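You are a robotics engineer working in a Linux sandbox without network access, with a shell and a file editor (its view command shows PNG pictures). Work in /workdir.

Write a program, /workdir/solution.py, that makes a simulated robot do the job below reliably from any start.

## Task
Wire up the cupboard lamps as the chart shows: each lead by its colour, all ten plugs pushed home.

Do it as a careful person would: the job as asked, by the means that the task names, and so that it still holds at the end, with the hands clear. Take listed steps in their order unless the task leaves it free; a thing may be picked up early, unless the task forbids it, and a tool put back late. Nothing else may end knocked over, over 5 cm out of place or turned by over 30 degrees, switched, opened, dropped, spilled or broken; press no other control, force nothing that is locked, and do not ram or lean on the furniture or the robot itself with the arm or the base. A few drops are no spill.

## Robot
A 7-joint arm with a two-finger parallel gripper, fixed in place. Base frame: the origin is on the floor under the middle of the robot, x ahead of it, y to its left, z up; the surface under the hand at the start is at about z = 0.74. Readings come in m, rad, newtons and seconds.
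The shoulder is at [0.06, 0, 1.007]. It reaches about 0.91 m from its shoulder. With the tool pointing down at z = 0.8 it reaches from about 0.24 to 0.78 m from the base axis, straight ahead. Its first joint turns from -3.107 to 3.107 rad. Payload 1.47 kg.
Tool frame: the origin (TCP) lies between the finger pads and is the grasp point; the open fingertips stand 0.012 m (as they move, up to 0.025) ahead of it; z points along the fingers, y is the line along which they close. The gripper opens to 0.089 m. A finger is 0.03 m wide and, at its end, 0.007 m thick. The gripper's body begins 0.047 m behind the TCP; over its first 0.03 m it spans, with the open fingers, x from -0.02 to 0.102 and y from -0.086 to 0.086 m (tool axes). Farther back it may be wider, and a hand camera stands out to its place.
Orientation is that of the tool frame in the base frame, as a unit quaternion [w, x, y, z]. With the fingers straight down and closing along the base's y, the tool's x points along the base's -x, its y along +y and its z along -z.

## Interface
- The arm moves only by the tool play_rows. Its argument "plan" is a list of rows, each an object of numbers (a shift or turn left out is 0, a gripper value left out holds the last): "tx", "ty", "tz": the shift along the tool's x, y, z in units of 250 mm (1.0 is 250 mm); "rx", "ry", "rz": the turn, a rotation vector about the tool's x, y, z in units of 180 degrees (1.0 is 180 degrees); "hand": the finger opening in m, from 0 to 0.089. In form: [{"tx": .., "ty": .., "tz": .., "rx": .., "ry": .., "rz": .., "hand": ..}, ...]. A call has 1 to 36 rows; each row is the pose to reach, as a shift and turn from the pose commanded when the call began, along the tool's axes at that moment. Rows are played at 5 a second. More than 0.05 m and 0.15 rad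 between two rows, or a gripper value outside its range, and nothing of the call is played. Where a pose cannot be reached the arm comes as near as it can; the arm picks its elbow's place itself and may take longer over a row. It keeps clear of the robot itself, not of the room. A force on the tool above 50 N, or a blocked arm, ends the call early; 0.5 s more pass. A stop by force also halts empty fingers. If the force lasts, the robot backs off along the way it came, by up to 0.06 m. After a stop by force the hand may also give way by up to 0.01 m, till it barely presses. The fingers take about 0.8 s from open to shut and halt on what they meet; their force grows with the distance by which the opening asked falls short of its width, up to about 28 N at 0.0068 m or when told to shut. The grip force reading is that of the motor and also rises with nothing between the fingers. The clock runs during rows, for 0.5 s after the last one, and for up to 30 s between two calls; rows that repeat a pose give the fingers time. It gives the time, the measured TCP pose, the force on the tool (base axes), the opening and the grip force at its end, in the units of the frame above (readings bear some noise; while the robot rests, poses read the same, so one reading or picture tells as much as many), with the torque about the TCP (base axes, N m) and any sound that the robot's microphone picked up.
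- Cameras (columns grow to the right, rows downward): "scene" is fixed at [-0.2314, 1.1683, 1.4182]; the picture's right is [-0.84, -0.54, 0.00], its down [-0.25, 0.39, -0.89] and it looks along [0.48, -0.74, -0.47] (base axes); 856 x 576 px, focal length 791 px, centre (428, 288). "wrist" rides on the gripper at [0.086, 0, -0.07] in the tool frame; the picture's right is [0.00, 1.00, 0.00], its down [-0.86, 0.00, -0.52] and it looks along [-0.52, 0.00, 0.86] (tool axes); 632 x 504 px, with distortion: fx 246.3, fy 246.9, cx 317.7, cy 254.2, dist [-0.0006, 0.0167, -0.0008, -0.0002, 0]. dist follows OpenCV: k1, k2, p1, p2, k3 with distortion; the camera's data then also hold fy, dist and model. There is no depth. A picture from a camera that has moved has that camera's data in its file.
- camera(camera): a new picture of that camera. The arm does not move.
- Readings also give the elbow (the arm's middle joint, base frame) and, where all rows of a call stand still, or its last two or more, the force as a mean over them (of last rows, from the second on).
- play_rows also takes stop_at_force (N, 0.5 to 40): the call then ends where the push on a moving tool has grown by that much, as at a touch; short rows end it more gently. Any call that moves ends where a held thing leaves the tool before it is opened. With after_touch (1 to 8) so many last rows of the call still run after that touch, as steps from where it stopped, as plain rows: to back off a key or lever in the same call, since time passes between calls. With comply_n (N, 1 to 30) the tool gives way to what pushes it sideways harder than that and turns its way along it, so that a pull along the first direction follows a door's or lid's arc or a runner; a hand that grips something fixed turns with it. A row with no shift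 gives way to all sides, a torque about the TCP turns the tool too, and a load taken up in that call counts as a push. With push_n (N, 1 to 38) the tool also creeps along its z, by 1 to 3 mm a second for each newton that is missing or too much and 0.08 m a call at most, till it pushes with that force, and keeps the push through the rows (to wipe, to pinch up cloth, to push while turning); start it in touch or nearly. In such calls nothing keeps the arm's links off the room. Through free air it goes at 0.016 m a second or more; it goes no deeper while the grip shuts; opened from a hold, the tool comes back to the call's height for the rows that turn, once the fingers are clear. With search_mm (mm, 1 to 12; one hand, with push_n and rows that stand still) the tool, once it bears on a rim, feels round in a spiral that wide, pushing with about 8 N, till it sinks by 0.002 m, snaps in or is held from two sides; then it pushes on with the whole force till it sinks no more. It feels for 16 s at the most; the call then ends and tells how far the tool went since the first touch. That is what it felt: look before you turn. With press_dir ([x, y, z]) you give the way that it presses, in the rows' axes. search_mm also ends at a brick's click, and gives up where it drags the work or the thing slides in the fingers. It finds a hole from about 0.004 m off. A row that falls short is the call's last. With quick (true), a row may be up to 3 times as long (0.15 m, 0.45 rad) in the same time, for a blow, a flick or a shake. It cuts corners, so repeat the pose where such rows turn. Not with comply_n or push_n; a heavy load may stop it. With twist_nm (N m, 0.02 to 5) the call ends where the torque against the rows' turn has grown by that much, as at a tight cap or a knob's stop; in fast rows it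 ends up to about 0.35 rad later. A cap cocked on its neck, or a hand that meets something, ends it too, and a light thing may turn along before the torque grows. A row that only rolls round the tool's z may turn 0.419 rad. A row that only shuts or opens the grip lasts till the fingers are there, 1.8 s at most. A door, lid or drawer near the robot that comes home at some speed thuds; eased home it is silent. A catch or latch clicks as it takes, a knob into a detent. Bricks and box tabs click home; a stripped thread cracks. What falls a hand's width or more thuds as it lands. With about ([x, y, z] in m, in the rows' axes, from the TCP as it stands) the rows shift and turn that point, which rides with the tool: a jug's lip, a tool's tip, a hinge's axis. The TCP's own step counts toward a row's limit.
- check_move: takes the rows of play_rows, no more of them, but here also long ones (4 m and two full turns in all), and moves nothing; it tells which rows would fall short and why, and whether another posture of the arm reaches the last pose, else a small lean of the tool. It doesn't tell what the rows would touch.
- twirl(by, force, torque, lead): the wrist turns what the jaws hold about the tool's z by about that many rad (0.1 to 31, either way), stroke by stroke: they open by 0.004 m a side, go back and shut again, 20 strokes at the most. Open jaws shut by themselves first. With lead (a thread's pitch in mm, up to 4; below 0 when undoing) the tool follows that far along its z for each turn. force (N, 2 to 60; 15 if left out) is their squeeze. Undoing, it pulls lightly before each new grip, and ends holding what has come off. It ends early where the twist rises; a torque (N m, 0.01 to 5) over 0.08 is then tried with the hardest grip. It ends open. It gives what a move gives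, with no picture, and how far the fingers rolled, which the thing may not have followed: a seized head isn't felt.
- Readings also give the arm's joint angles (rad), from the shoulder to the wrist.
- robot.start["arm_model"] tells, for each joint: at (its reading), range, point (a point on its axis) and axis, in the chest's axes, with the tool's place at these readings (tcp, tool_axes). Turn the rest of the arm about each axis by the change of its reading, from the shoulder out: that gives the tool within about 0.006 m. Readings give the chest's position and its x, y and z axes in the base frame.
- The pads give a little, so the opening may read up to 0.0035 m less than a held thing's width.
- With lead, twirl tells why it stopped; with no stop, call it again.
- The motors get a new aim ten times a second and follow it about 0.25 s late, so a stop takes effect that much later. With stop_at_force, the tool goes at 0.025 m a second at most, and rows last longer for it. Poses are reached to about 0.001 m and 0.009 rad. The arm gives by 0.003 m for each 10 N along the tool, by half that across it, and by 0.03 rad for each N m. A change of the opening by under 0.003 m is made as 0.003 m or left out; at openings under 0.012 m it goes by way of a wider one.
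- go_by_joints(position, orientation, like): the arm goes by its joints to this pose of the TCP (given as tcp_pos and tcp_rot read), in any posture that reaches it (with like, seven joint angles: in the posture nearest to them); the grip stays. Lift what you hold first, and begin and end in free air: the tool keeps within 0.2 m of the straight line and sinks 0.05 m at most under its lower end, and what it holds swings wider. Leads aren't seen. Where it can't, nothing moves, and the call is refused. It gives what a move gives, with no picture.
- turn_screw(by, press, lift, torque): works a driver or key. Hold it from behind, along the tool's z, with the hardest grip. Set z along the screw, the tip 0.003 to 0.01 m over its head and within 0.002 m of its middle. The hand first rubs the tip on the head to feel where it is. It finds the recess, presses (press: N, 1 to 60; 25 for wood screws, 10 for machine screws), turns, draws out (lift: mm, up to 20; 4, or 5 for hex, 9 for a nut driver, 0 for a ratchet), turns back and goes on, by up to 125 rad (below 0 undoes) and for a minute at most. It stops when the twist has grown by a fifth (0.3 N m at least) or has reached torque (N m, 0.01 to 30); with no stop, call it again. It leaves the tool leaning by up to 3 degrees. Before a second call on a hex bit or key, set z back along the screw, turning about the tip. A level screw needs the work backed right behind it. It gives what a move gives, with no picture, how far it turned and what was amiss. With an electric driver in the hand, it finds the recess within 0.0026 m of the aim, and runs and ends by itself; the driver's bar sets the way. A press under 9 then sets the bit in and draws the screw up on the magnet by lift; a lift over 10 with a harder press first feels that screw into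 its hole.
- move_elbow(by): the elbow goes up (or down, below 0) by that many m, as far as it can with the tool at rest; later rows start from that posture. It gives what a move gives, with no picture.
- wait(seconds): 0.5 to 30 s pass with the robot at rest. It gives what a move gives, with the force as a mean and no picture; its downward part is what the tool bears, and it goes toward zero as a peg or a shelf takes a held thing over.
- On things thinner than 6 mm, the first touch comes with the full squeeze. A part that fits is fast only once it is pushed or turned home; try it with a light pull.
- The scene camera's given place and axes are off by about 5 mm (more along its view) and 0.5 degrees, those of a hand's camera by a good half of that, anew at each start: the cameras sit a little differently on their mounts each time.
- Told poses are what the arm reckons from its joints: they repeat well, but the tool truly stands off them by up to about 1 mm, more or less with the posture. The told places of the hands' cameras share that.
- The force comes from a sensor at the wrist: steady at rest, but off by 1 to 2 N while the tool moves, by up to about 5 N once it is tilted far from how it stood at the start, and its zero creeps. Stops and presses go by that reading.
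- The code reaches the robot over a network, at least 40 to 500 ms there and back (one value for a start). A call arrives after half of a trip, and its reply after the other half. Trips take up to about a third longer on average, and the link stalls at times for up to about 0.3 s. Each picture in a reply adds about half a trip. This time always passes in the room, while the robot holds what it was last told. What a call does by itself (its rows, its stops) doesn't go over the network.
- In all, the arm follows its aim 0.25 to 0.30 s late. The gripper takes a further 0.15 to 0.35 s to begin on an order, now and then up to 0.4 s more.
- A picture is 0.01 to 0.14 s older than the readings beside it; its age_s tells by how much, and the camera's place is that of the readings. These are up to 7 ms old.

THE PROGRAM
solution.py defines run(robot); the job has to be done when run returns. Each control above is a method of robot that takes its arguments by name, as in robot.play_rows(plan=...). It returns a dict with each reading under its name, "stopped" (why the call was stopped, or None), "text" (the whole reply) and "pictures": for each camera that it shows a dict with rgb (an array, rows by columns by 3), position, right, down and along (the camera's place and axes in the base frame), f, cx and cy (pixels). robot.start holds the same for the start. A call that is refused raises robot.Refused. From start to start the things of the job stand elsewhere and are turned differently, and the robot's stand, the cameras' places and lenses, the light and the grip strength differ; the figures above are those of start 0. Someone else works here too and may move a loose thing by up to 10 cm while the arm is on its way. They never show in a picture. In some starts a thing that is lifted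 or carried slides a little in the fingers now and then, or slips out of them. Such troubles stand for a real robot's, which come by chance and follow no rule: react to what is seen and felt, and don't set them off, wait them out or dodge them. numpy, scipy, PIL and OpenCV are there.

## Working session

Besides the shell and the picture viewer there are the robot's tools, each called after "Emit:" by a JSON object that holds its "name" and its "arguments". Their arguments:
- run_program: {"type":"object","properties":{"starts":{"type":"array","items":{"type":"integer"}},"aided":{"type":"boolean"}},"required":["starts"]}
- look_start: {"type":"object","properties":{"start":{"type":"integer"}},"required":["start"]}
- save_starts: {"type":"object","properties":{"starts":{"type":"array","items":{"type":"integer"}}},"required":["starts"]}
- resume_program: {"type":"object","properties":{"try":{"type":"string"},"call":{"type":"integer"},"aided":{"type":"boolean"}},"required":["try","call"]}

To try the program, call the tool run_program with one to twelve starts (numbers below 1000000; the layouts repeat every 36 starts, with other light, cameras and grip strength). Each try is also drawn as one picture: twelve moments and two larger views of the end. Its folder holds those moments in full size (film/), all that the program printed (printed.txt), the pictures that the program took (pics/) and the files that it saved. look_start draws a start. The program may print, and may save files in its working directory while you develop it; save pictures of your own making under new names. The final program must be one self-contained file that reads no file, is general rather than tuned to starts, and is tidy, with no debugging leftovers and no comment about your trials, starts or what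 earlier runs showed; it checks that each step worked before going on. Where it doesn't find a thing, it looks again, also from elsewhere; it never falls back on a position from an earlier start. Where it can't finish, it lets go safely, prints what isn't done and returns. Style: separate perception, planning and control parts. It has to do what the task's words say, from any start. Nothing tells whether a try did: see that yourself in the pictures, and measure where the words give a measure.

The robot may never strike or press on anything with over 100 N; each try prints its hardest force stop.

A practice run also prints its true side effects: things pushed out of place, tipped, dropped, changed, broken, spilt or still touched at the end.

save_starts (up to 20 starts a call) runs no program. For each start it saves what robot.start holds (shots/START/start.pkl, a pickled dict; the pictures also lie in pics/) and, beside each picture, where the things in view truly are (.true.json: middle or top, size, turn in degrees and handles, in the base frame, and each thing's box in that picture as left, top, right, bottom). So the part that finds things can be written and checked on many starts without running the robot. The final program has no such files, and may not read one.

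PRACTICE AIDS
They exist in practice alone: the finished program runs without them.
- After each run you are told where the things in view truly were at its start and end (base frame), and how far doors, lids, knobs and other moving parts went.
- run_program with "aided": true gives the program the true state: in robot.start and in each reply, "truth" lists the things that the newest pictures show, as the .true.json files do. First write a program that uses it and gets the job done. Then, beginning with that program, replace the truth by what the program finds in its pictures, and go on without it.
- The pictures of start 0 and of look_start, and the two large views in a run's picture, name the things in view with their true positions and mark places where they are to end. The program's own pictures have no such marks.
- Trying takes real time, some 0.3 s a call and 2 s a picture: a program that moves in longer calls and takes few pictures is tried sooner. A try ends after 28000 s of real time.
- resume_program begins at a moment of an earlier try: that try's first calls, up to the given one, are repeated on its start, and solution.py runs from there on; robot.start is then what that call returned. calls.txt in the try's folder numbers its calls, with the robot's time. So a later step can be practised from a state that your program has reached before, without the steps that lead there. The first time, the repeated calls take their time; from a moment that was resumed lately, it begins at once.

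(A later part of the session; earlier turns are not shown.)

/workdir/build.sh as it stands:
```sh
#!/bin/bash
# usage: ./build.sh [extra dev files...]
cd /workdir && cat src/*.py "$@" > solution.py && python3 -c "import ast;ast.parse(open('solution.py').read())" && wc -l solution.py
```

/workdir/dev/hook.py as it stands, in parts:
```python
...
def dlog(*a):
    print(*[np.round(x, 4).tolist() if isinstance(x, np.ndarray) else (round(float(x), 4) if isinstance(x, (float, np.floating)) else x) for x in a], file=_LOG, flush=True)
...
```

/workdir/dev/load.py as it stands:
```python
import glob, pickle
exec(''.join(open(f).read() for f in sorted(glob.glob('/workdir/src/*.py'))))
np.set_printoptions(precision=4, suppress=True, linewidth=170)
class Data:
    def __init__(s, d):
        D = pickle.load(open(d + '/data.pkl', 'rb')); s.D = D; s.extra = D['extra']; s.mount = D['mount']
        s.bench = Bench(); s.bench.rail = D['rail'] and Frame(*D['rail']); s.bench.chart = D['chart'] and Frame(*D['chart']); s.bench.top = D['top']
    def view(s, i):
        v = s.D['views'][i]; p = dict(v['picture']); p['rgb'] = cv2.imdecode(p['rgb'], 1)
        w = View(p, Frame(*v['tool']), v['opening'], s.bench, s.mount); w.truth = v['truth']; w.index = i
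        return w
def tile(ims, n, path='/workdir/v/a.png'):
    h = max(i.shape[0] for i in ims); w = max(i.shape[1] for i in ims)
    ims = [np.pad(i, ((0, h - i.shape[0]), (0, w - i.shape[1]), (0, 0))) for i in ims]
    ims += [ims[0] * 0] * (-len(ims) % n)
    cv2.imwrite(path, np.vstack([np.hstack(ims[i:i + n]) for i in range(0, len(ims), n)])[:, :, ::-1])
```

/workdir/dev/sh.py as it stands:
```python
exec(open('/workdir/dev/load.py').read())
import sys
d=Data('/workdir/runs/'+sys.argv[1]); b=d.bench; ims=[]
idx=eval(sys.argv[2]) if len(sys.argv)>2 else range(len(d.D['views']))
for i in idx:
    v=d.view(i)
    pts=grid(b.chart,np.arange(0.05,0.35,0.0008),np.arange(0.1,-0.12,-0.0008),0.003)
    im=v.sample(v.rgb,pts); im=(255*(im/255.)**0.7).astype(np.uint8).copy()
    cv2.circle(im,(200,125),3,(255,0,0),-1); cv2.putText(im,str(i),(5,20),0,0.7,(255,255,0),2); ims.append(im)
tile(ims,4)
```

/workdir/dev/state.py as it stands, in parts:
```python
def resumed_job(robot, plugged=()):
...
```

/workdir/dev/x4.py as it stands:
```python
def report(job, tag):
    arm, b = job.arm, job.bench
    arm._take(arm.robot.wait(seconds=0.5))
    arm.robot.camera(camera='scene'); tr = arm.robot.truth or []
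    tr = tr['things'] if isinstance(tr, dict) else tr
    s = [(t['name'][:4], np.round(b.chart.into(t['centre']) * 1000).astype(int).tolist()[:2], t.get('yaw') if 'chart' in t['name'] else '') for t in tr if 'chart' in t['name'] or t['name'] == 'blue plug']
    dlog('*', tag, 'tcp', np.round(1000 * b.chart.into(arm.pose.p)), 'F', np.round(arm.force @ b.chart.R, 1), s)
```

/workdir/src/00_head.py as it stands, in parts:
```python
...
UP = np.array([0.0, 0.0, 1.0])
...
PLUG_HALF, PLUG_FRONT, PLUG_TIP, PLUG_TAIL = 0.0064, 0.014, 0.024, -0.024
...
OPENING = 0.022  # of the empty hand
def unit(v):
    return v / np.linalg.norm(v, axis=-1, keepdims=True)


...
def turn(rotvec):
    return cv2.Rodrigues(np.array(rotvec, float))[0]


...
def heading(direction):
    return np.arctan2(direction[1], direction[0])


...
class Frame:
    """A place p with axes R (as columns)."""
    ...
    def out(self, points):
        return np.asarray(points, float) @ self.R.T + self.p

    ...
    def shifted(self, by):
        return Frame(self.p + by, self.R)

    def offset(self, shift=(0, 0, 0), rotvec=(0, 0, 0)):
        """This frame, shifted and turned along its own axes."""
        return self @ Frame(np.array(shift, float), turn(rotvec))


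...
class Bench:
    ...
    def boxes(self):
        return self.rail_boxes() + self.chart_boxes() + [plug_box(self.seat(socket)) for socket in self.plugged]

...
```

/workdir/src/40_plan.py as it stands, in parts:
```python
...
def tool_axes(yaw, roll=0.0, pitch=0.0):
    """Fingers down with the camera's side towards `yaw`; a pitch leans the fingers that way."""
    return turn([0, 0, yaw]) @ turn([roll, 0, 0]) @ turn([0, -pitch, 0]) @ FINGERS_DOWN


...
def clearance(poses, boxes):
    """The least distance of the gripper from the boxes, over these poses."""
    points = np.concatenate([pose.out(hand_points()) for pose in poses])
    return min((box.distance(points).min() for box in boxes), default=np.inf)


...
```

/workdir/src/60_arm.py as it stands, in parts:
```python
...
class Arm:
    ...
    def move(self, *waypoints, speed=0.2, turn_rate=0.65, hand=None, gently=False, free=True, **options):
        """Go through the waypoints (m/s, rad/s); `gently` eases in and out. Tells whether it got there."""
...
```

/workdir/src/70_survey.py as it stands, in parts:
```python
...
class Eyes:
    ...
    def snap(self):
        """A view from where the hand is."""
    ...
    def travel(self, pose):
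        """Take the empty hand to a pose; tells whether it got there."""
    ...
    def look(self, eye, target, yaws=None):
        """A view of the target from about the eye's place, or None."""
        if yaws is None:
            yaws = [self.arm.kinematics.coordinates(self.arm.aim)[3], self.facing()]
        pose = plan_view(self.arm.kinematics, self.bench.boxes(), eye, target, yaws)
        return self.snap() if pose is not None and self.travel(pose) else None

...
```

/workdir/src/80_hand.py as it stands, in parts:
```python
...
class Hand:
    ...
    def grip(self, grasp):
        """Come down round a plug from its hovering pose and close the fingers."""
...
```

View /workdir/v/a.png

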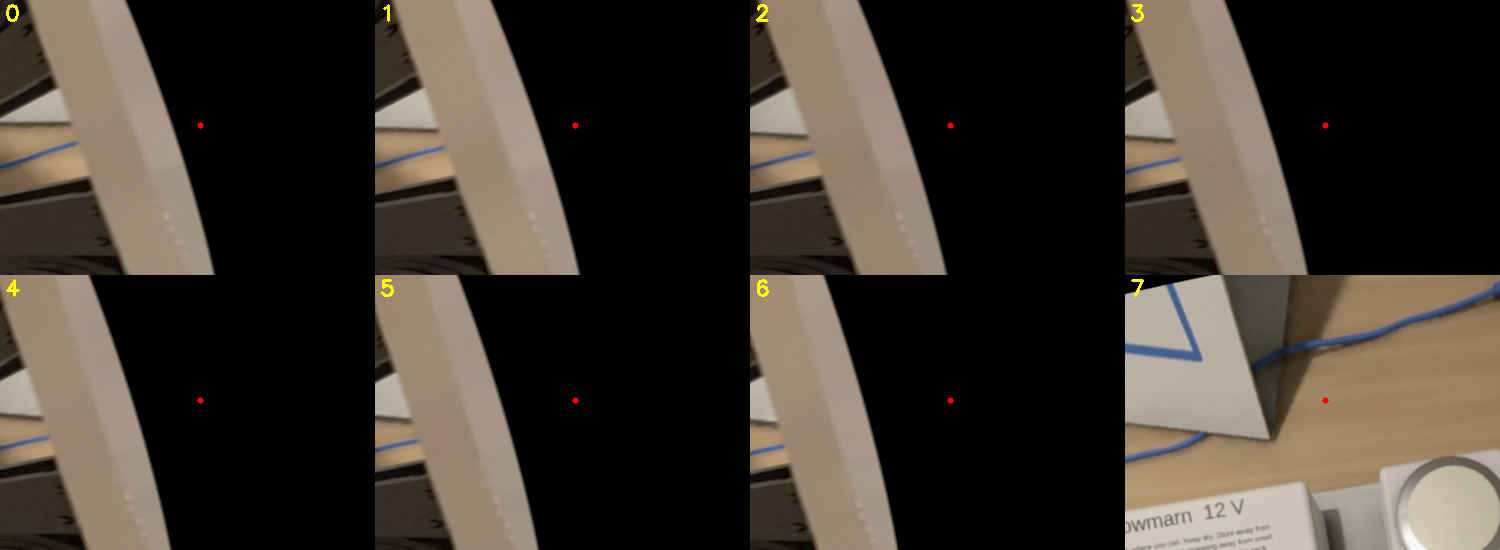

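```bash
cd /workdir; cat > dev/x5.py <<'E'
def run(robot):
    job = resumed_job(robot); arm, hand, b = job.arm, job.hand, job.bench
    C = b.chart
    def go(x, y, z=0, speed=0.02, **k):
        return arm.move(arm.aim.shifted(C.R @ [x, y, z]), speed=speed, free=False, **k)
    arm.grip(OPENING); arm.move(arm.aim.offset((0, 0, -0.08)))
    job.eyes.look(C.out([0.22, -0.1, 0.16]), C.out([0.16, 0, 0]))
    tool = Frame(C.out([0.06, -0.0095, 0.025 + 0.012]), tool_axes(heading(C.R[:, 0]), 0.08, 0))
    dlog('*', job.eyes.travel(tool.shifted(UP * 0.06)), clearance([tool], b.boxes()))
    arm.grip(0.0); arm.move(tool); go(0, 0, -0.016, 0.01, stop_at_force=2); go(0, 0, 0.0008); report(job, 'down'); job.eyes.snap()
    for k in range(8):
        go(0.012, 0, speed=0.01); report(job, 'push')
        job.eyes.snap()
    arm.move(arm.aim.offset((0, 0, -0.08)))
    job.eyes.look(C.out([0.22, -0.1, 0.16]), C.out([0.16, 0, 0]))
E
./build.sh dev/state.py dev/x4.py dev/x5.py dev/hook.py
```

```text
1910 solution.py
```

Emit:
{"name": "resume_program", "arguments": {"try": "017_start32", "call": 57, "aided": true}}

```text
start 32: the program ran to its end; ended at 140 s after 53 calls; force stops 0; side effects: none; picture: runs/021_start32/film.png
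truly, at the start (base frame, m): black lead middle [0.407, 0.352, 0.743]; black plug middle [0.407, 0.454, 0.746], turned -89.0 degrees; black plug middle [0.406, 0.251, 0.746], turned -89.0 degrees; grey lead middle [0.365, 0.516, 0.743]; grey plug middle [0.415, 0.605, 0.746], turned -120.0 degrees; grey plug middle [0.315, 0.428, 0.746], turned -122.0 degrees; red lead middle [0.442, -0.012, 0.743]; red plug middle [0.441, 0.1, 0.746], turned -95.0 degrees; red plug middle [0.442, -0.124, 0.746], turned -91.0 degrees; yellow lead middle [0.377, 0.027, 0.743]; yellow plug middle [0.361, 0.214, 0.746], turned -170.0 degrees; yellow plug middle [0.392, -0.159, 0.746], turned -155.0 degrees; blue lead middle [0.67, 0.177, 0.744]; blue plug middle [0.62, 0.443, 0.746], turned 65.0 degrees; blue plug middle [0.716, -0.089, 0.746], turned 124.0 degrees; wiring chart middle [0.777, 0.303, 0.873], turned -99.0 degrees
truly, at the end (base frame, m): black lead middle [0.407, 0.352, 0.743]; black plug middle [0.407, 0.454, 0.746], turned -89.0 degrees; black plug middle [0.406, 0.251, 0.746], turned -89.0 degrees; grey lead middle [0.365, 0.516, 0.743]; grey plug middle [0.415, 0.605, 0.746], turned -120.0 degrees; grey plug middle [0.315, 0.428, 0.746], turned -122.0 degrees; red lead middle [0.442, -0.012, 0.743]; red plug middle [0.441, 0.1, 0.746], turned -95.0 degrees; red plug middle [0.442, -0.124, 0.746], turned -91.0 degrees; yellow lead middle [0.377, 0.027, 0.743]; yellow plug middle [0.361, 0.214, 0.746], turned -170.0 degrees; yellow plug middle [0.392, -0.159, 0.746], turned -155.0 degrees; blue lead middle [0.67, 0.177, 0.743]; blue plug middle [0.621, 0.442, 0.746], turned 69.0 degrees; wiring chart middle [0.778, 0.303, 0.873], turned -99.0 degrees
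```

```bash
cd /workdir; grep "^\*" runs/021_start32/log.txt; python3 dev/sh.py 021_start32
```

```text
* True -0.0083
* down tcp [60.0, -10.0, 31.0] F [0.3, 0.6, 0.4] [('blue', [-105, -81], ''), ('blue', [403, 100], ''), ('wiri', [6, 96], -99.0)]
* push tcp [72.0, -10.0, 30.0] F [0.2, -0.1, 0.5] [('blue', [-105, -81], ''), ('blue', [403, 100], ''), ('wiri', [6, 96], -99.0)]
* push tcp [84.0, -10.0, 30.0] F [0.6, 0.3, 0.7] [('blue', [-105, -81], ''), ('blue', [403, 100], ''), ('wiri', [6, 96], -99.0)]
* push tcp [96.0, -10.0, 30.0] F [0.0, -0.1, 0.6] [('blue', [-105, -81], ''), ('blue', [403, 100], ''), ('wiri', [6, 96], -99.0)]
* push tcp [108.0, -10.0, 30.0] F [0.4, 0.3, 0.9] [('blue', [-105, -81], ''), ('blue', [403, 100], ''), ('wiri', [6, 96], -99.0)]
* push tcp [120.0, -10.0, 30.0] F [0.1, 0.1, 0.5] [('blue', [-105, -81], ''), ('blue', [403, 100], ''), ('wiri', [6, 96], -99.0)]
* push tcp [133.0, -10.0, 30.0] F [0.4, 0.1, 0.7] [('blue', [-105, -81], ''), ('blue', [403, 100], ''), ('wiri', [6, 96], -99.0)]
* push tcp [144.0, -10.0, 30.0] F [0.2, 0.6, 0.5] [('blue', [-105, -81], ''), ('blue', [403, 100], ''), ('wiri', [6, 96], -99.0)]
* push tcp [156.0, -10.0, 30.0] F [0.3, 0.4, 0.6] [('blue', [-105, -81], ''), ('blue', [403, 100], ''), ('wiri', [6, 96], -99.0)]
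```

View /workdir/v/a.png

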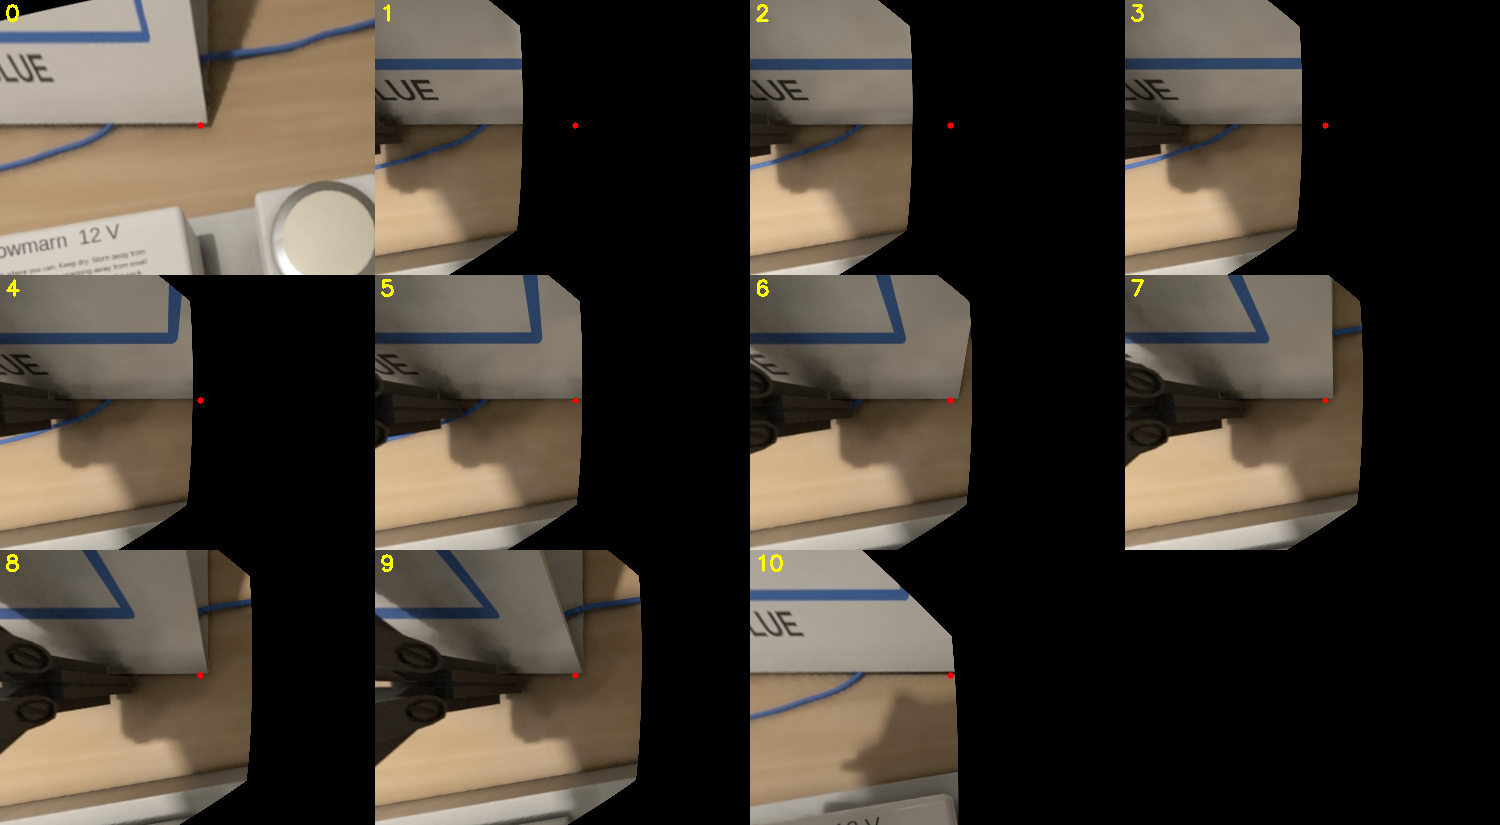

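```bash
cd /workdir; dev/lg.py 021_start32 9 13; sed -i 's/\[0.06, -0.0095, 0.025 + 0.012\]/[0.085, -0.0125, 0.025 + 0.012]/; s/go(0, 0, -0.016, 0.01, stop_at_force=2); go(0, 0, 0.0008)/go(0, 0, -0.014, 0.005, stop_at_force=5); go(0, 0, 0.0008)/' dev/x5.py; ./build.sh dev/state.py dev/x4.py dev/x5.py dev/hook.py
```

```text
  #9 play 2  t 94.9 [.4366,.0992,.8652] ypr [.4,-43.1,-.2] F [.3,-.9,1.4] w .0221 q [1,-.4,-.9,2.8,-2,.4,2] 
  #10 go_b 0  t 98.0 [.6646,.2673,.8648] ypr [-99.6,.1,4.7] F [.1,-.5,.4] w .0221 q [.4,.7,-0,1.4,-0,1,2.2] 
  #11 play 3  t 99.3 [.6643,.2669,.8366] ypr [-99.5,.1,4.7] F [.4,-.5,.8] w .0221 q [.4,.7,-0,1.4,-0,1,2.2] 
* True -.0083
  #12 play 1  t 100.5 [.6643,.2669,.8368] ypr [-99.5,.1,4.7] F [.3,-.3,1] w .0 q [.4,.7,-0,1.4,-0,1,2.2] 
  #13 play 3  t 101.8 [.6642,.2671,.7765] ypr [-99.5,-0,4.6] F [-.1,-.3,.6] w .0 q [.5,.8,-0,1.4,-0,.8,2.2] 
1910 solution.py
```

Emit:
{"name": "resume_program", "arguments": {"try": "017_start32", "call": 57, "aided": true}}

```text
start 32: the program ran to its end; ended at 142 s after 53 calls; force stops 0; side effects: none; picture: runs/022_start32/film.png
truly, at the start (base frame, m): black lead middle [0.407, 0.352, 0.743]; black plug middle [0.407, 0.454, 0.746], turned -89.0 degrees; black plug middle [0.406, 0.251, 0.746], turned -89.0 degrees; grey lead middle [0.365, 0.516, 0.743]; grey plug middle [0.415, 0.605, 0.746], turned -120.0 degrees; grey plug middle [0.315, 0.428, 0.746], turned -122.0 degrees; red lead middle [0.442, -0.012, 0.743]; red plug middle [0.441, 0.1, 0.746], turned -95.0 degrees; red plug middle [0.442, -0.124, 0.746], turned -91.0 degrees; yellow lead middle [0.377, 0.027, 0.743]; yellow plug middle [0.361, 0.214, 0.746], turned -170.0 degrees; yellow plug middle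 [0.392, -0.159, 0.746], turned -155.0 degrees; blue lead middle [0.67, 0.177, 0.744]; blue plug middle [0.62, 0.443, 0.746], turned 65.0 degrees; blue plug middle [0.716, -0.089, 0.746], turned 124.0 degrees; wiring chart middle [0.777, 0.303, 0.873], turned -99.0 degrees
truly, at the end (base frame, m): black lead middle [0.407, 0.352, 0.743]; black plug middle [0.407, 0.454, 0.746], turned -89.0 degrees; black plug middle [0.406, 0.251, 0.746], turned -89.0 degrees; grey lead middle [0.365, 0.516, 0.743]; grey plug middle [0.415, 0.605, 0.746], turned -120.0 degrees; grey plug middle [0.315, 0.428, 0.746], turned -122.0 degrees; red lead middle [0.442, -0.012, 0.743]; red plug middle [0.441, 0.1, 0.746], turned -95.0 degrees; red plug middle [0.442, -0.124, 0.746], turned -91.0 degrees; yellow lead middle [0.377, 0.027, 0.743]; yellow plug middle [0.361, 0.214, 0.746], turned -170.0 degrees; yellow plug middle [0.392, -0.159, 0.746], turned -155.0 degrees; blue lead middle [0.648, 0.11, 0.745]; blue plug middle [0.603, 0.349, 0.746], turned 165.0 degrees; wiring chart middle [0.76, 0.245, 0.873], turned -94.0 degrees
```

```bash
cd /workdir; grep "^\*" runs/022_start32/log.txt; python3 dev/sh.py 022_start32 "[1,3,4,5,6,7,9,10]"
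```

```text
* True -0.0057
* down tcp [85.0, -13.0, 25.0] F [-0.9, 1.7, 3.0] [('blue', [-105, -81], ''), ('blue', [403, 100], ''), ('wiri', [6, 96], -99.0)]
* push tcp [96.0, -12.0, 25.0] F [-1.2, -0.4, 3.3] [('blue', [-104, -81], ''), ('blue', [403, 100], ''), ('wiri', [6, 96], -99.0)]
* push tcp [108.0, -13.0, 25.0] F [-1.9, -0.1, 3.4] [('blue', [-99, -80], ''), ('blue', [403, 100], ''), ('wiri', [6, 96], -99.0)]
* push tcp [121.0, -13.0, 24.0] F [-2.2, -0.3, 3.7] [('blue', [-81, -79], ''), ('blue', [402, 100], ''), ('wiri', [7, 98], -99.0)]
* push tcp [133.0, -13.0, 25.0] F [-2.2, -0.3, 3.6] [('blue', [-68, -80], ''), ('blue', [397, 99], ''), ('wiri', [14, 96], -98.0)]
* push tcp [145.0, -12.0, 24.0] F [-2.4, 0.5, 3.4] [('blue', [-56, -81], ''), ('blue', [398, 100], ''), ('wiri', [27, 95], -97.0)]
* push tcp [157.0, -13.0, 25.0] F [-2.1, -0.2, 3.2] [('blue', [-45, -82], ''), ('blue', [409, 105], ''), ('wiri', [42, 93], -96.0)]
* push tcp [169.0, -13.0, 24.0] F [-2.5, 0.2, 3.3] [('blue', [-31, -82], ''), ('blue', [432, 113], ''), ('wiri', [52, 91], -95.0)]
* push tcp [181.0, -12.0, 25.0] F [-1.8, -0.0, 3.7] [('blue', [-15, -83], ''), ('wiri', [66, 89], -94.0)]
```

View /workdir/v/a.png

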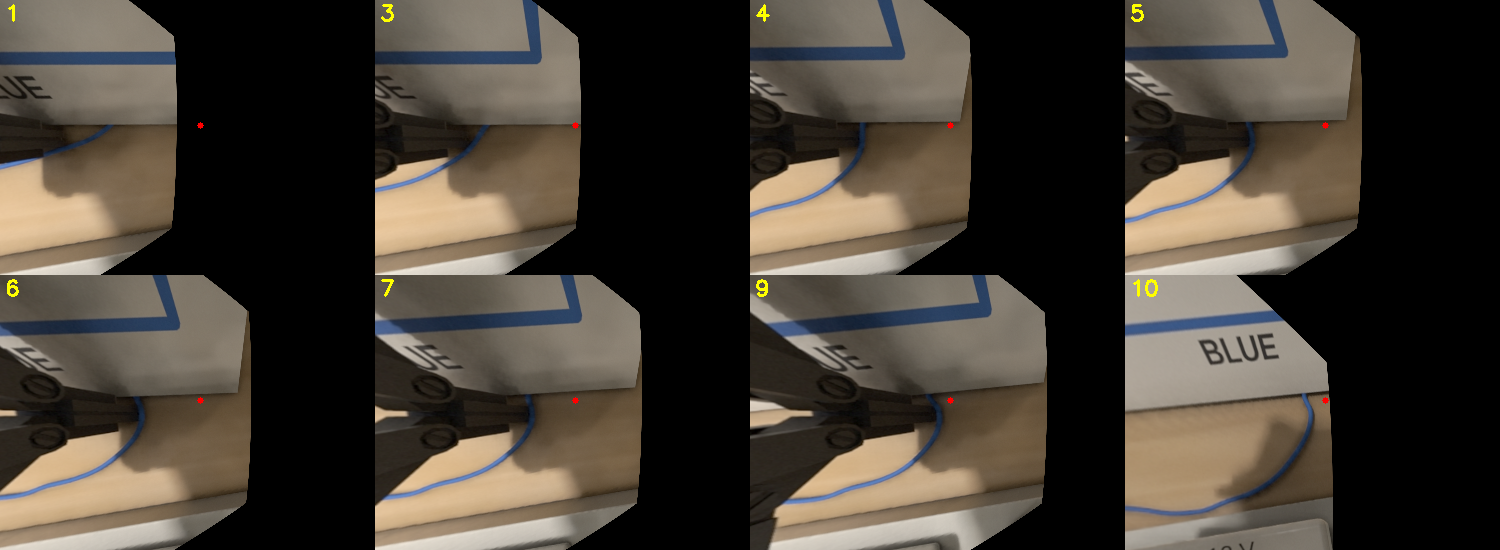

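```bash
cd /workdir; cat > dev/x5.py <<'E'
def run(robot):
    job = resumed_job(robot); arm, hand, b = job.arm, job.hand, job.bench
    C = b.chart; held = Frame(np.array([0.0061, 0, 0.019]), turn([np.pi, 0, 0]))
    tail = (arm.pose @ held).out([PLUG_TAIL, 0, 0]); c = C.out([0.138, 0, 0.003]); L = np.linalg.norm(tail - c)
    R = arm.aim.R; off = arm.aim.p - tail
    def at(x, d, y=0.0): return Frame(C.out([x, y, 0.003]) + L * C.R @ unit(np.array(d, float)) + off, R)
    flat, steep = (-1, -0.17, 0.04), (0.6, -0.1, 0.8)
    def arc(x, a, b_, slack=0.015):
        return [at(x, unit(np.array(a, float)) * (1 - s) + unit(np.array(b_, float)) * s).shifted(-slack * C.R @ unit(unit(np.array(a, float)) * (1 - s) + unit(np.array(b_, float)) * s)) for s in np.linspace(0, 1, 7)]
    arm.move(arm.aim.shifted(UP * 0.005)); report(job, 'start'); x = 0.138
    for k in range(3):
        arm.move(*arc(x, flat, steep), speed=0.12); report(job, 'over')
        for t in np.linspace(x, 0.235, 4)[1:]:
            arm.move(at(t, steep), speed=0.02); report(job, 'B %.3f' % t)
        arm.move(*arc(0.235, steep, flat), speed=0.12); report(job, 'over')
        for t in (0.21, 0.185):
            arm.move(at(t, flat), speed=0.01); report(job, 'A %.3f' % t)
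        x = 0.185
    arm.grip(OPENING); arm.move(arm.aim.offset((0, 0, -0.08)))
    job.eyes.look(C.out([0.25, -0.1, 0.2]), C.out([0.2, 0, 0]))
E
./build.sh dev/state.py dev/x4.py dev/x5.py dev/hook.py
```

```text
1915 solution.py
```

Emit:
{"name": "resume_program", "arguments": {"try": "017_start32", "call": 57, "aided": true}}

```text
start 32: the program ran to its end; ended at 215 s after 73 calls; force stops 0; side effects: none; picture: runs/023_start32/film.png
truly, at the start (base frame, m): black lead middle [0.407, 0.352, 0.743]; black plug middle [0.407, 0.454, 0.746], turned -89.0 degrees; black plug middle [0.406, 0.251, 0.746], turned -89.0 degrees; grey lead middle [0.365, 0.516, 0.743]; grey plug middle [0.415, 0.605, 0.746], turned -120.0 degrees; grey plug middle [0.315, 0.428, 0.746], turned -122.0 degrees; red lead middle [0.442, -0.012, 0.743]; red plug middle [0.441, 0.1, 0.746], turned -95.0 degrees; red plug middle [0.442, -0.124, 0.746], turned -91.0 degrees; yellow lead middle [0.377, 0.027, 0.743]; yellow plug middle [0.361, 0.214, 0.746], turned -170.0 degrees; yellow plug middle [0.392, -0.159, 0.746], turned -155.0 degrees; blue lead middle [0.67, 0.177, 0.744]; blue plug middle [0.62, 0.443, 0.746], turned 65.0 degrees; blue plug middle [0.716, -0.089, 0.746], turned 124.0 degrees; wiring chart middle [0.777, 0.303, 0.873], turned -99.0 degrees
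truly, at the end (base frame, m): black lead middle [0.407, 0.352, 0.743]; black plug middle [0.407, 0.454, 0.746], turned -89.0 degrees; black plug middle [0.406, 0.251, 0.746], turned -89.0 degrees; grey lead middle [0.365, 0.516, 0.743]; grey plug middle [0.415, 0.605, 0.746], turned -120.0 degrees; grey plug middle [0.315, 0.428, 0.746], turned -122.0 degrees; red lead middle [0.442, -0.012, 0.743]; red plug middle [0.441, 0.1, 0.746], turned -95.0 degrees; red plug middle [0.442, -0.124, 0.746], turned -91.0 degrees; yellow lead middle [0.377, 0.027, 0.743]; yellow plug middle [0.361, 0.214, 0.746], turned -170.0 degrees; yellow plug middle [0.392, -0.159, 0.746], turned -155.0 degrees; blue lead middle [0.664, 0.139, 0.745]; blue plug middle [0.65, 0.391, 0.75], turned -80.0 degrees; blue plug middle [0.721, -0.116, 0.746], turned 53.0 degrees; wiring chart middle [0.77, 0.297, 0.873], turned -105.0 degrees
```

```bash
cd /workdir; grep "^\*" runs/023_start32/log.txt | sed "s/'blue', //g; s/, ''//g"; python3 dev/sh.py 023_start32
```

```text
* start tcp [-100.0, -80.0, 31.0] F [0.3, 0.0, 0.3] [([-105, -81]), ([403, 100]), ('wiri', [6, 95], -99.0)]
* over tcp [-95.0, -55.0, 31.0] F [0.1, 0.2, 0.7] [([-100, -57]), ([403, 100]), ('wiri', [6, 95], -99.0)]
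* B 0.170 tcp [293.0, -29.0, 206.0] F [-0.4, 0.4, -0.8] [([287, -31]), ([405, 89]), ('wiri', [42, 96], -95.0)]
* B 0.203 tcp [325.0, -29.0, 207.0] F [-0.4, 0.2, -0.7] [([319, -32]), ([408, 92]), ('wiri', [69, 93], -93.0)]
* B 0.235 tcp [357.0, -29.0, 207.0] F [-0.3, 0.1, -0.3] [([352, -31]), ([412, 94]), ('wiri', [97, 87], -92.0)]
* over tcp [3.0, -44.0, 30.0] F [0.4, 0.4, 0.6] [([-2, -46]), ([424, 109]), ('wiri', [97, 87], -92.0)]
* A 0.210 tcp [-37.0, -46.0, 31.0] F [1.6, 0.4, 0.5] [([-42, -47]), ([426, 109]), ('wiri', [59, 82], -97.0)]
* A 0.185 tcp [-61.0, -46.0, 31.0] F [1.3, 0.5, 0.1] [([-66, -47]), ([425, 110]), ('wiri', [34, 82], -101.0)]
* over tcp [299.0, -27.0, 196.0] F [0.2, -0.4, -0.3] [([294, -29]), ([428, 94]), ('wiri', [34, 82], -101.0)]
* B 0.202 tcp [324.0, -28.0, 207.0] F [-0.7, 0.1, -0.4] [([319, -31]), ([428, 94]), ('wiri', [47, 85], -98.0)]
* B 0.218 tcp [340.0, -29.0, 208.0] F [-0.7, 0.4, -0.5] [([335, -31]), ([429, 95]), ('wiri', [61, 85], -97.0)]
* B 0.235 tcp [357.0, -29.0, 207.0] F [-0.3, 0.5, -0.2] [([352, -31]), ([430, 96]), ('wiri', [75, 86], -95.0)]
* over tcp [3.0, -43.0, 31.0] F [0.0, 0.0, 1.0] [([-2, -45]), ([435, 113]), ('wiri', [75, 86], -95.0)]
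* A 0.210 tcp [-37.0, -44.0, 31.0] F [1.8, 0.4, 0.2] [([-42, -46]), ([436, 113]), ('wiri', [46, 85], -99.0)]
* A 0.185 tcp [-61.0, -45.0, 32.0] F [1.6, 0.4, 0.4] [([-66, -47]), ([427, 110]), ('wiri', [23, 84], -103.0)]
* over tcp [298.0, -28.0, 196.0] F [0.6, 0.3, 0.1] [([293, -30]), ([430, 94]), ('wiri', [23, 84], -103.0)]
* B 0.202 tcp [324.0, -30.0, 208.0] F [-0.4, 0.2, -0.4] [([319, -32]), ([430, 94]), ('wiri', [35, 88], -101.0)]
* B 0.218 tcp [340.0, -29.0, 207.0] F [-0.3, -0.4, -0.1] [([335, -31]), ([431, 95]), ('wiri', [46, 91], -99.0)]
* B 0.235 tcp [357.0, -29.0, 207.0] F [-0.0, 0.6, 0.2] [([352, -31]), ([433, 96]), ('wiri', [61, 91], -97.0)]
* over tcp [3.0, -42.0, 30.0] F [0.2, -0.1, 1.3] [([-2, -44]), ([437, 112]), ('wiri', [61, 91], -97.0)]
* A 0.210 tcp [-36.0, -45.0, 31.0] F [1.2, 0.2, 0.5] [([-42, -47]), ([437, 112]), ('wiri', [35, 89], -101.0)]
* A 0.185 tcp [-61.0, -45.0, 30.0] F [1.4, 0.4, 0.3] [([-66, -47]), ([429, 109]), ('wiri', [13, 90], -105.0)]
```

View /workdir/runs/023_start32/film.png

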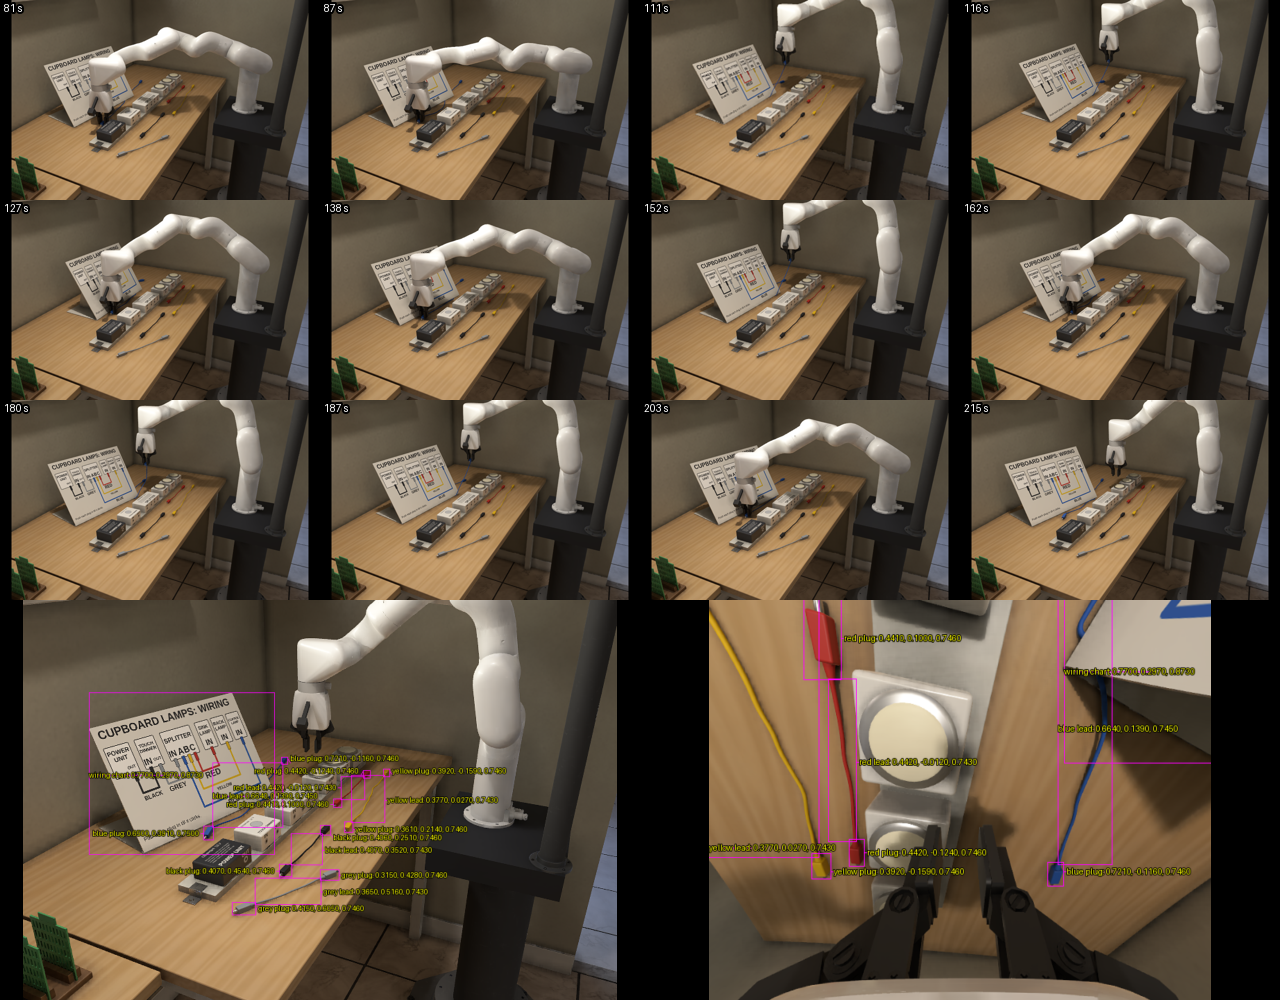

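View /workdir/v/a.png

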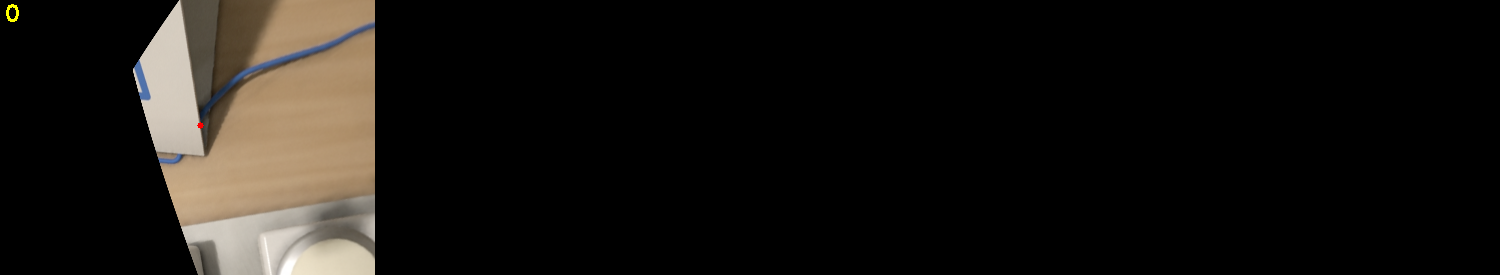

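```bash
cd /workdir; python3 dev/mkstate.py 017_start5; cat > dev/x5.py <<'E'
def run(robot):
    job = resumed_job(robot); arm, hand, b = job.arm, job.hand, job.bench
    C = b.chart; held = Frame(np.array([0.0063, 0, 0.0243]), turn([np.pi, 0, 0]))
    tail = (arm.pose @ held).out([PLUG_TAIL, 0, 0]); c = C.out([0.185, 0, 0.003]); L = np.linalg.norm(tail - c)
    R = arm.aim.R; off = arm.aim.p - tail; dlog('* L', L)
    def at(x, y, z): return Frame(C.out([x, y, z]) + off, R)
    arm.move(arm.aim.shifted(UP * 0.01)); report(job, 'start'); d = 0.027
    for k in range(5):
        arm.move(at(0.235 + 0.5 * L, 0.0, 0.7 * L), speed=0.05)
        arm.move(at(0.235 + 0.6 * L, 0.0, 0.8 * L), speed=0.02); report(job, 'B')
        arm.move(at(0.235 + 0.3 * L, -0.02, 0.4 * L), at(0.22, -0.028, 0.02), speed=0.05); report(job, 'over')
        for t in (0.21, 0.185):
            arm.move(at(t - (L - d - 0.015), -0.028, 0.018), speed=0.015); report(job, 'A %.3f' % t)
        job.eyes.snap()
        arm.move(at(0.21, -0.028, 0.04), speed=0.05); d = max(0, d - 0.012)
    arm.move(at(0.3, 0.01, 0.008), speed=0.05)
    arm.grip(OPENING); arm.move(arm.aim.offset((0, 0, -0.08)))
    job.eyes.look(C.out([0.25, -0.1, 0.2]), C.out([0.2, 0, 0]))
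E
./build.sh dev/state.py dev/x4.py dev/x5.py dev/hook.py
```

```text
1913 solution.py
```

Emit:
{"name": "resume_program", "arguments": {"try": "017_start5", "call": 59, "aided": true}}

```text
start 5: the program ran to its end; ended at 233 s after 86 calls; force stops 0; side effects: none; picture: runs/024_start5/film.png
truly, at the start (base frame, m): black lead middle [0.579, 0.491, 0.743]; black plug middle [0.57, 0.593, 0.746], turned -84.0 degrees; black plug middle [0.588, 0.39, 0.746], turned -84.0 degrees; grey lead middle [0.475, 0.368, 0.743]; grey plug middle [0.507, 0.464, 0.746], turned -109.0 degrees; grey plug middle [0.442, 0.271, 0.746], turned -111.0 degrees; red lead middle [0.53, 0.153, 0.743]; red plug middle [0.528, 0.265, 0.746], turned -95.0 degrees; red plug middle [0.531, 0.041, 0.746], turned -90.0 degrees; yellow lead middle [0.505, 0.156, 0.743]; yellow plug middle [0.505, 0.343, 0.746], turned -174.0 degrees; yellow plug middle [0.506, -0.031, 0.746], turned -160.0 degrees; blue lead middle [0.795, 0.208, 0.743]; blue plug middle [0.757, 0.477, 0.746], turned -119.0 degrees; blue plug middle [0.836, -0.058, 0.746], turned -67.0 degrees
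truly, at the end (base frame, m): black lead middle [0.579, 0.491, 0.743]; black plug middle [0.57, 0.593, 0.746], turned -84.0 degrees; black plug middle [0.588, 0.39, 0.746], turned -84.0 degrees; grey lead middle [0.475, 0.368, 0.743]; grey plug middle [0.507, 0.464, 0.746], turned -109.0 degrees; grey plug middle [0.442, 0.271, 0.746], turned -111.0 degrees; red lead middle [0.53, 0.153, 0.743]; red plug middle [0.528, 0.265, 0.746], turned -95.0 degrees; red plug middle [0.531, 0.041, 0.746], turned -90.0 degrees; yellow lead middle [0.505, 0.156, 0.743]; yellow plug middle [0.505, 0.343, 0.746], turned -174.0 degrees; yellow plug middle [0.506, -0.031, 0.746], turned -160.0 degrees; blue lead middle [0.806, 0.047, 0.746]; blue plug middle [0.796, 0.294, 0.746], turned -179.0 degrees; blue plug middle [0.802, -0.055, 0.749], turned 165.0 degrees; wiring chart middle [0.938, 0.226, 0.873], turned -101.0 degrees
```

```bash
cd /workdir; grep "^\*" runs/024_start5/log.txt | sed "s/'blue', //g; s/, ''//g"; python3 dev/sh.py 024_start5
```

```text
* L 0.114
* start tcp [310.0, 37.0, 40.0] F [0.0, 0.0, -0.2] [([-198, -127]), ([316, 44]), ('wiri', [4, 95], -100.0)]
* B tcp [322.0, -3.0, 114.0] F [-0.6, 0.4, -1.5] [([-155, -115]), ([327, 3]), ('wiri', [52, 83], -99.0)]
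* over tcp [239.0, -32.0, 43.0] F [0.5, 0.1, 0.2] [([-156, -115]), ([245, -26]), ('wiri', [50, 83], -99.0)]
* A 0.210 tcp [157.0, -32.0, 41.0] F [1.4, 0.0, 0.0] [([-192, -113]), ([162, -25]), ('wiri', [-18, 93], -103.0)]
* A 0.185 tcp [132.0, -32.0, 41.0] F [0.7, 0.1, -0.1] [([-202, -112]), ([137, -26]), ('wiri', [-39, 98], -105.0)]
* B tcp [321.0, -3.0, 115.0] F [-0.4, 0.2, -1.5] [([-149, -100]), ([327, 4]), ('wiri', [51, 90], -98.0)]
* over tcp [238.0, -31.0, 44.0] F [0.9, 0.3, 0.0] [([-147, -100]), ([243, -25]), ('wiri', [51, 90], -98.0)]
* A 0.210 tcp [145.0, -31.0, 42.0] F [1.1, 0.1, -0.2] [([-177, -100]), ([150, -25]), ('wiri', [-5, 91], -104.0)]
* A 0.185 tcp [120.0, -31.0, 42.0] F [1.3, -0.1, -0.2] [([-195, -99]), ([126, -25]), ('wiri', [-25, 94], -105.0)]
* B tcp [321.0, -3.0, 115.0] F [-0.5, 0.2, -1.3] [([-148, -94]), ([327, 3]), ('wiri', [37, 100], -98.0)]
* over tcp [238.0, -31.0, 44.0] F [0.1, 0.0, -0.1] [([-140, -92]), ([243, -25]), ('wiri', [37, 100], -98.0)]
* A 0.210 tcp [132.0, -31.0, 41.0] F [0.2, 0.1, -0.2] [([-169, -94]), ([138, -25]), ('wiri', [17, 95], -101.0)]
* A 0.185 tcp [108.0, -31.0, 42.0] F [0.2, 0.1, -0.1] [([-178, -94]), ([113, -25]), ('wiri', [17, 95], -101.0)]
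* B tcp [322.0, -4.0, 115.0] F [0.0, 0.0, -0.3] [([-59, -77]), ([327, 3]), ('wiri', [17, 95], -101.0)]
* over tcp [238.0, -31.0, 43.0] F [0.1, -0.1, -0.3] [([-70, -78]), ([243, -25]), ('wiri', [17, 95], -101.0)]
* A 0.210 tcp [129.0, -31.0, 42.0] F [0.2, 0.2, -0.1] [([-73, -64]), ([135, -25]), ('wiri', [17, 95], -101.0)]
* A 0.185 tcp [105.0, -31.0, 42.0] F [0.3, 0.2, -0.2] [([-73, -64]), ([110, -25]), ('wiri', [17, 95], -101.0)]
* B tcp [322.0, -3.0, 115.0] F [0.0, 0.0, -0.3] [([-46, -60]), ([327, 3]), ('wiri', [17, 95], -101.0)]
* over tcp [238.0, -31.0, 43.0] F [0.0, -0.1, -0.1] [([-46, -60]), ([243, -25]), ('wiri', [17, 95], -101.0)]
* A 0.210 tcp [129.0, -31.0, 41.0] F [0.2, -0.2, 0.0] [([-47, -59]), ([135, -25]), ('wiri', [17, 95], -101.0)]
* A 0.185 tcp [104.0, -31.0, 41.0] F [0.1, -0.1, 0.0] [([-47, -59]), ([109, -25]), ('wiri', [17, 95], -101.0)]
```

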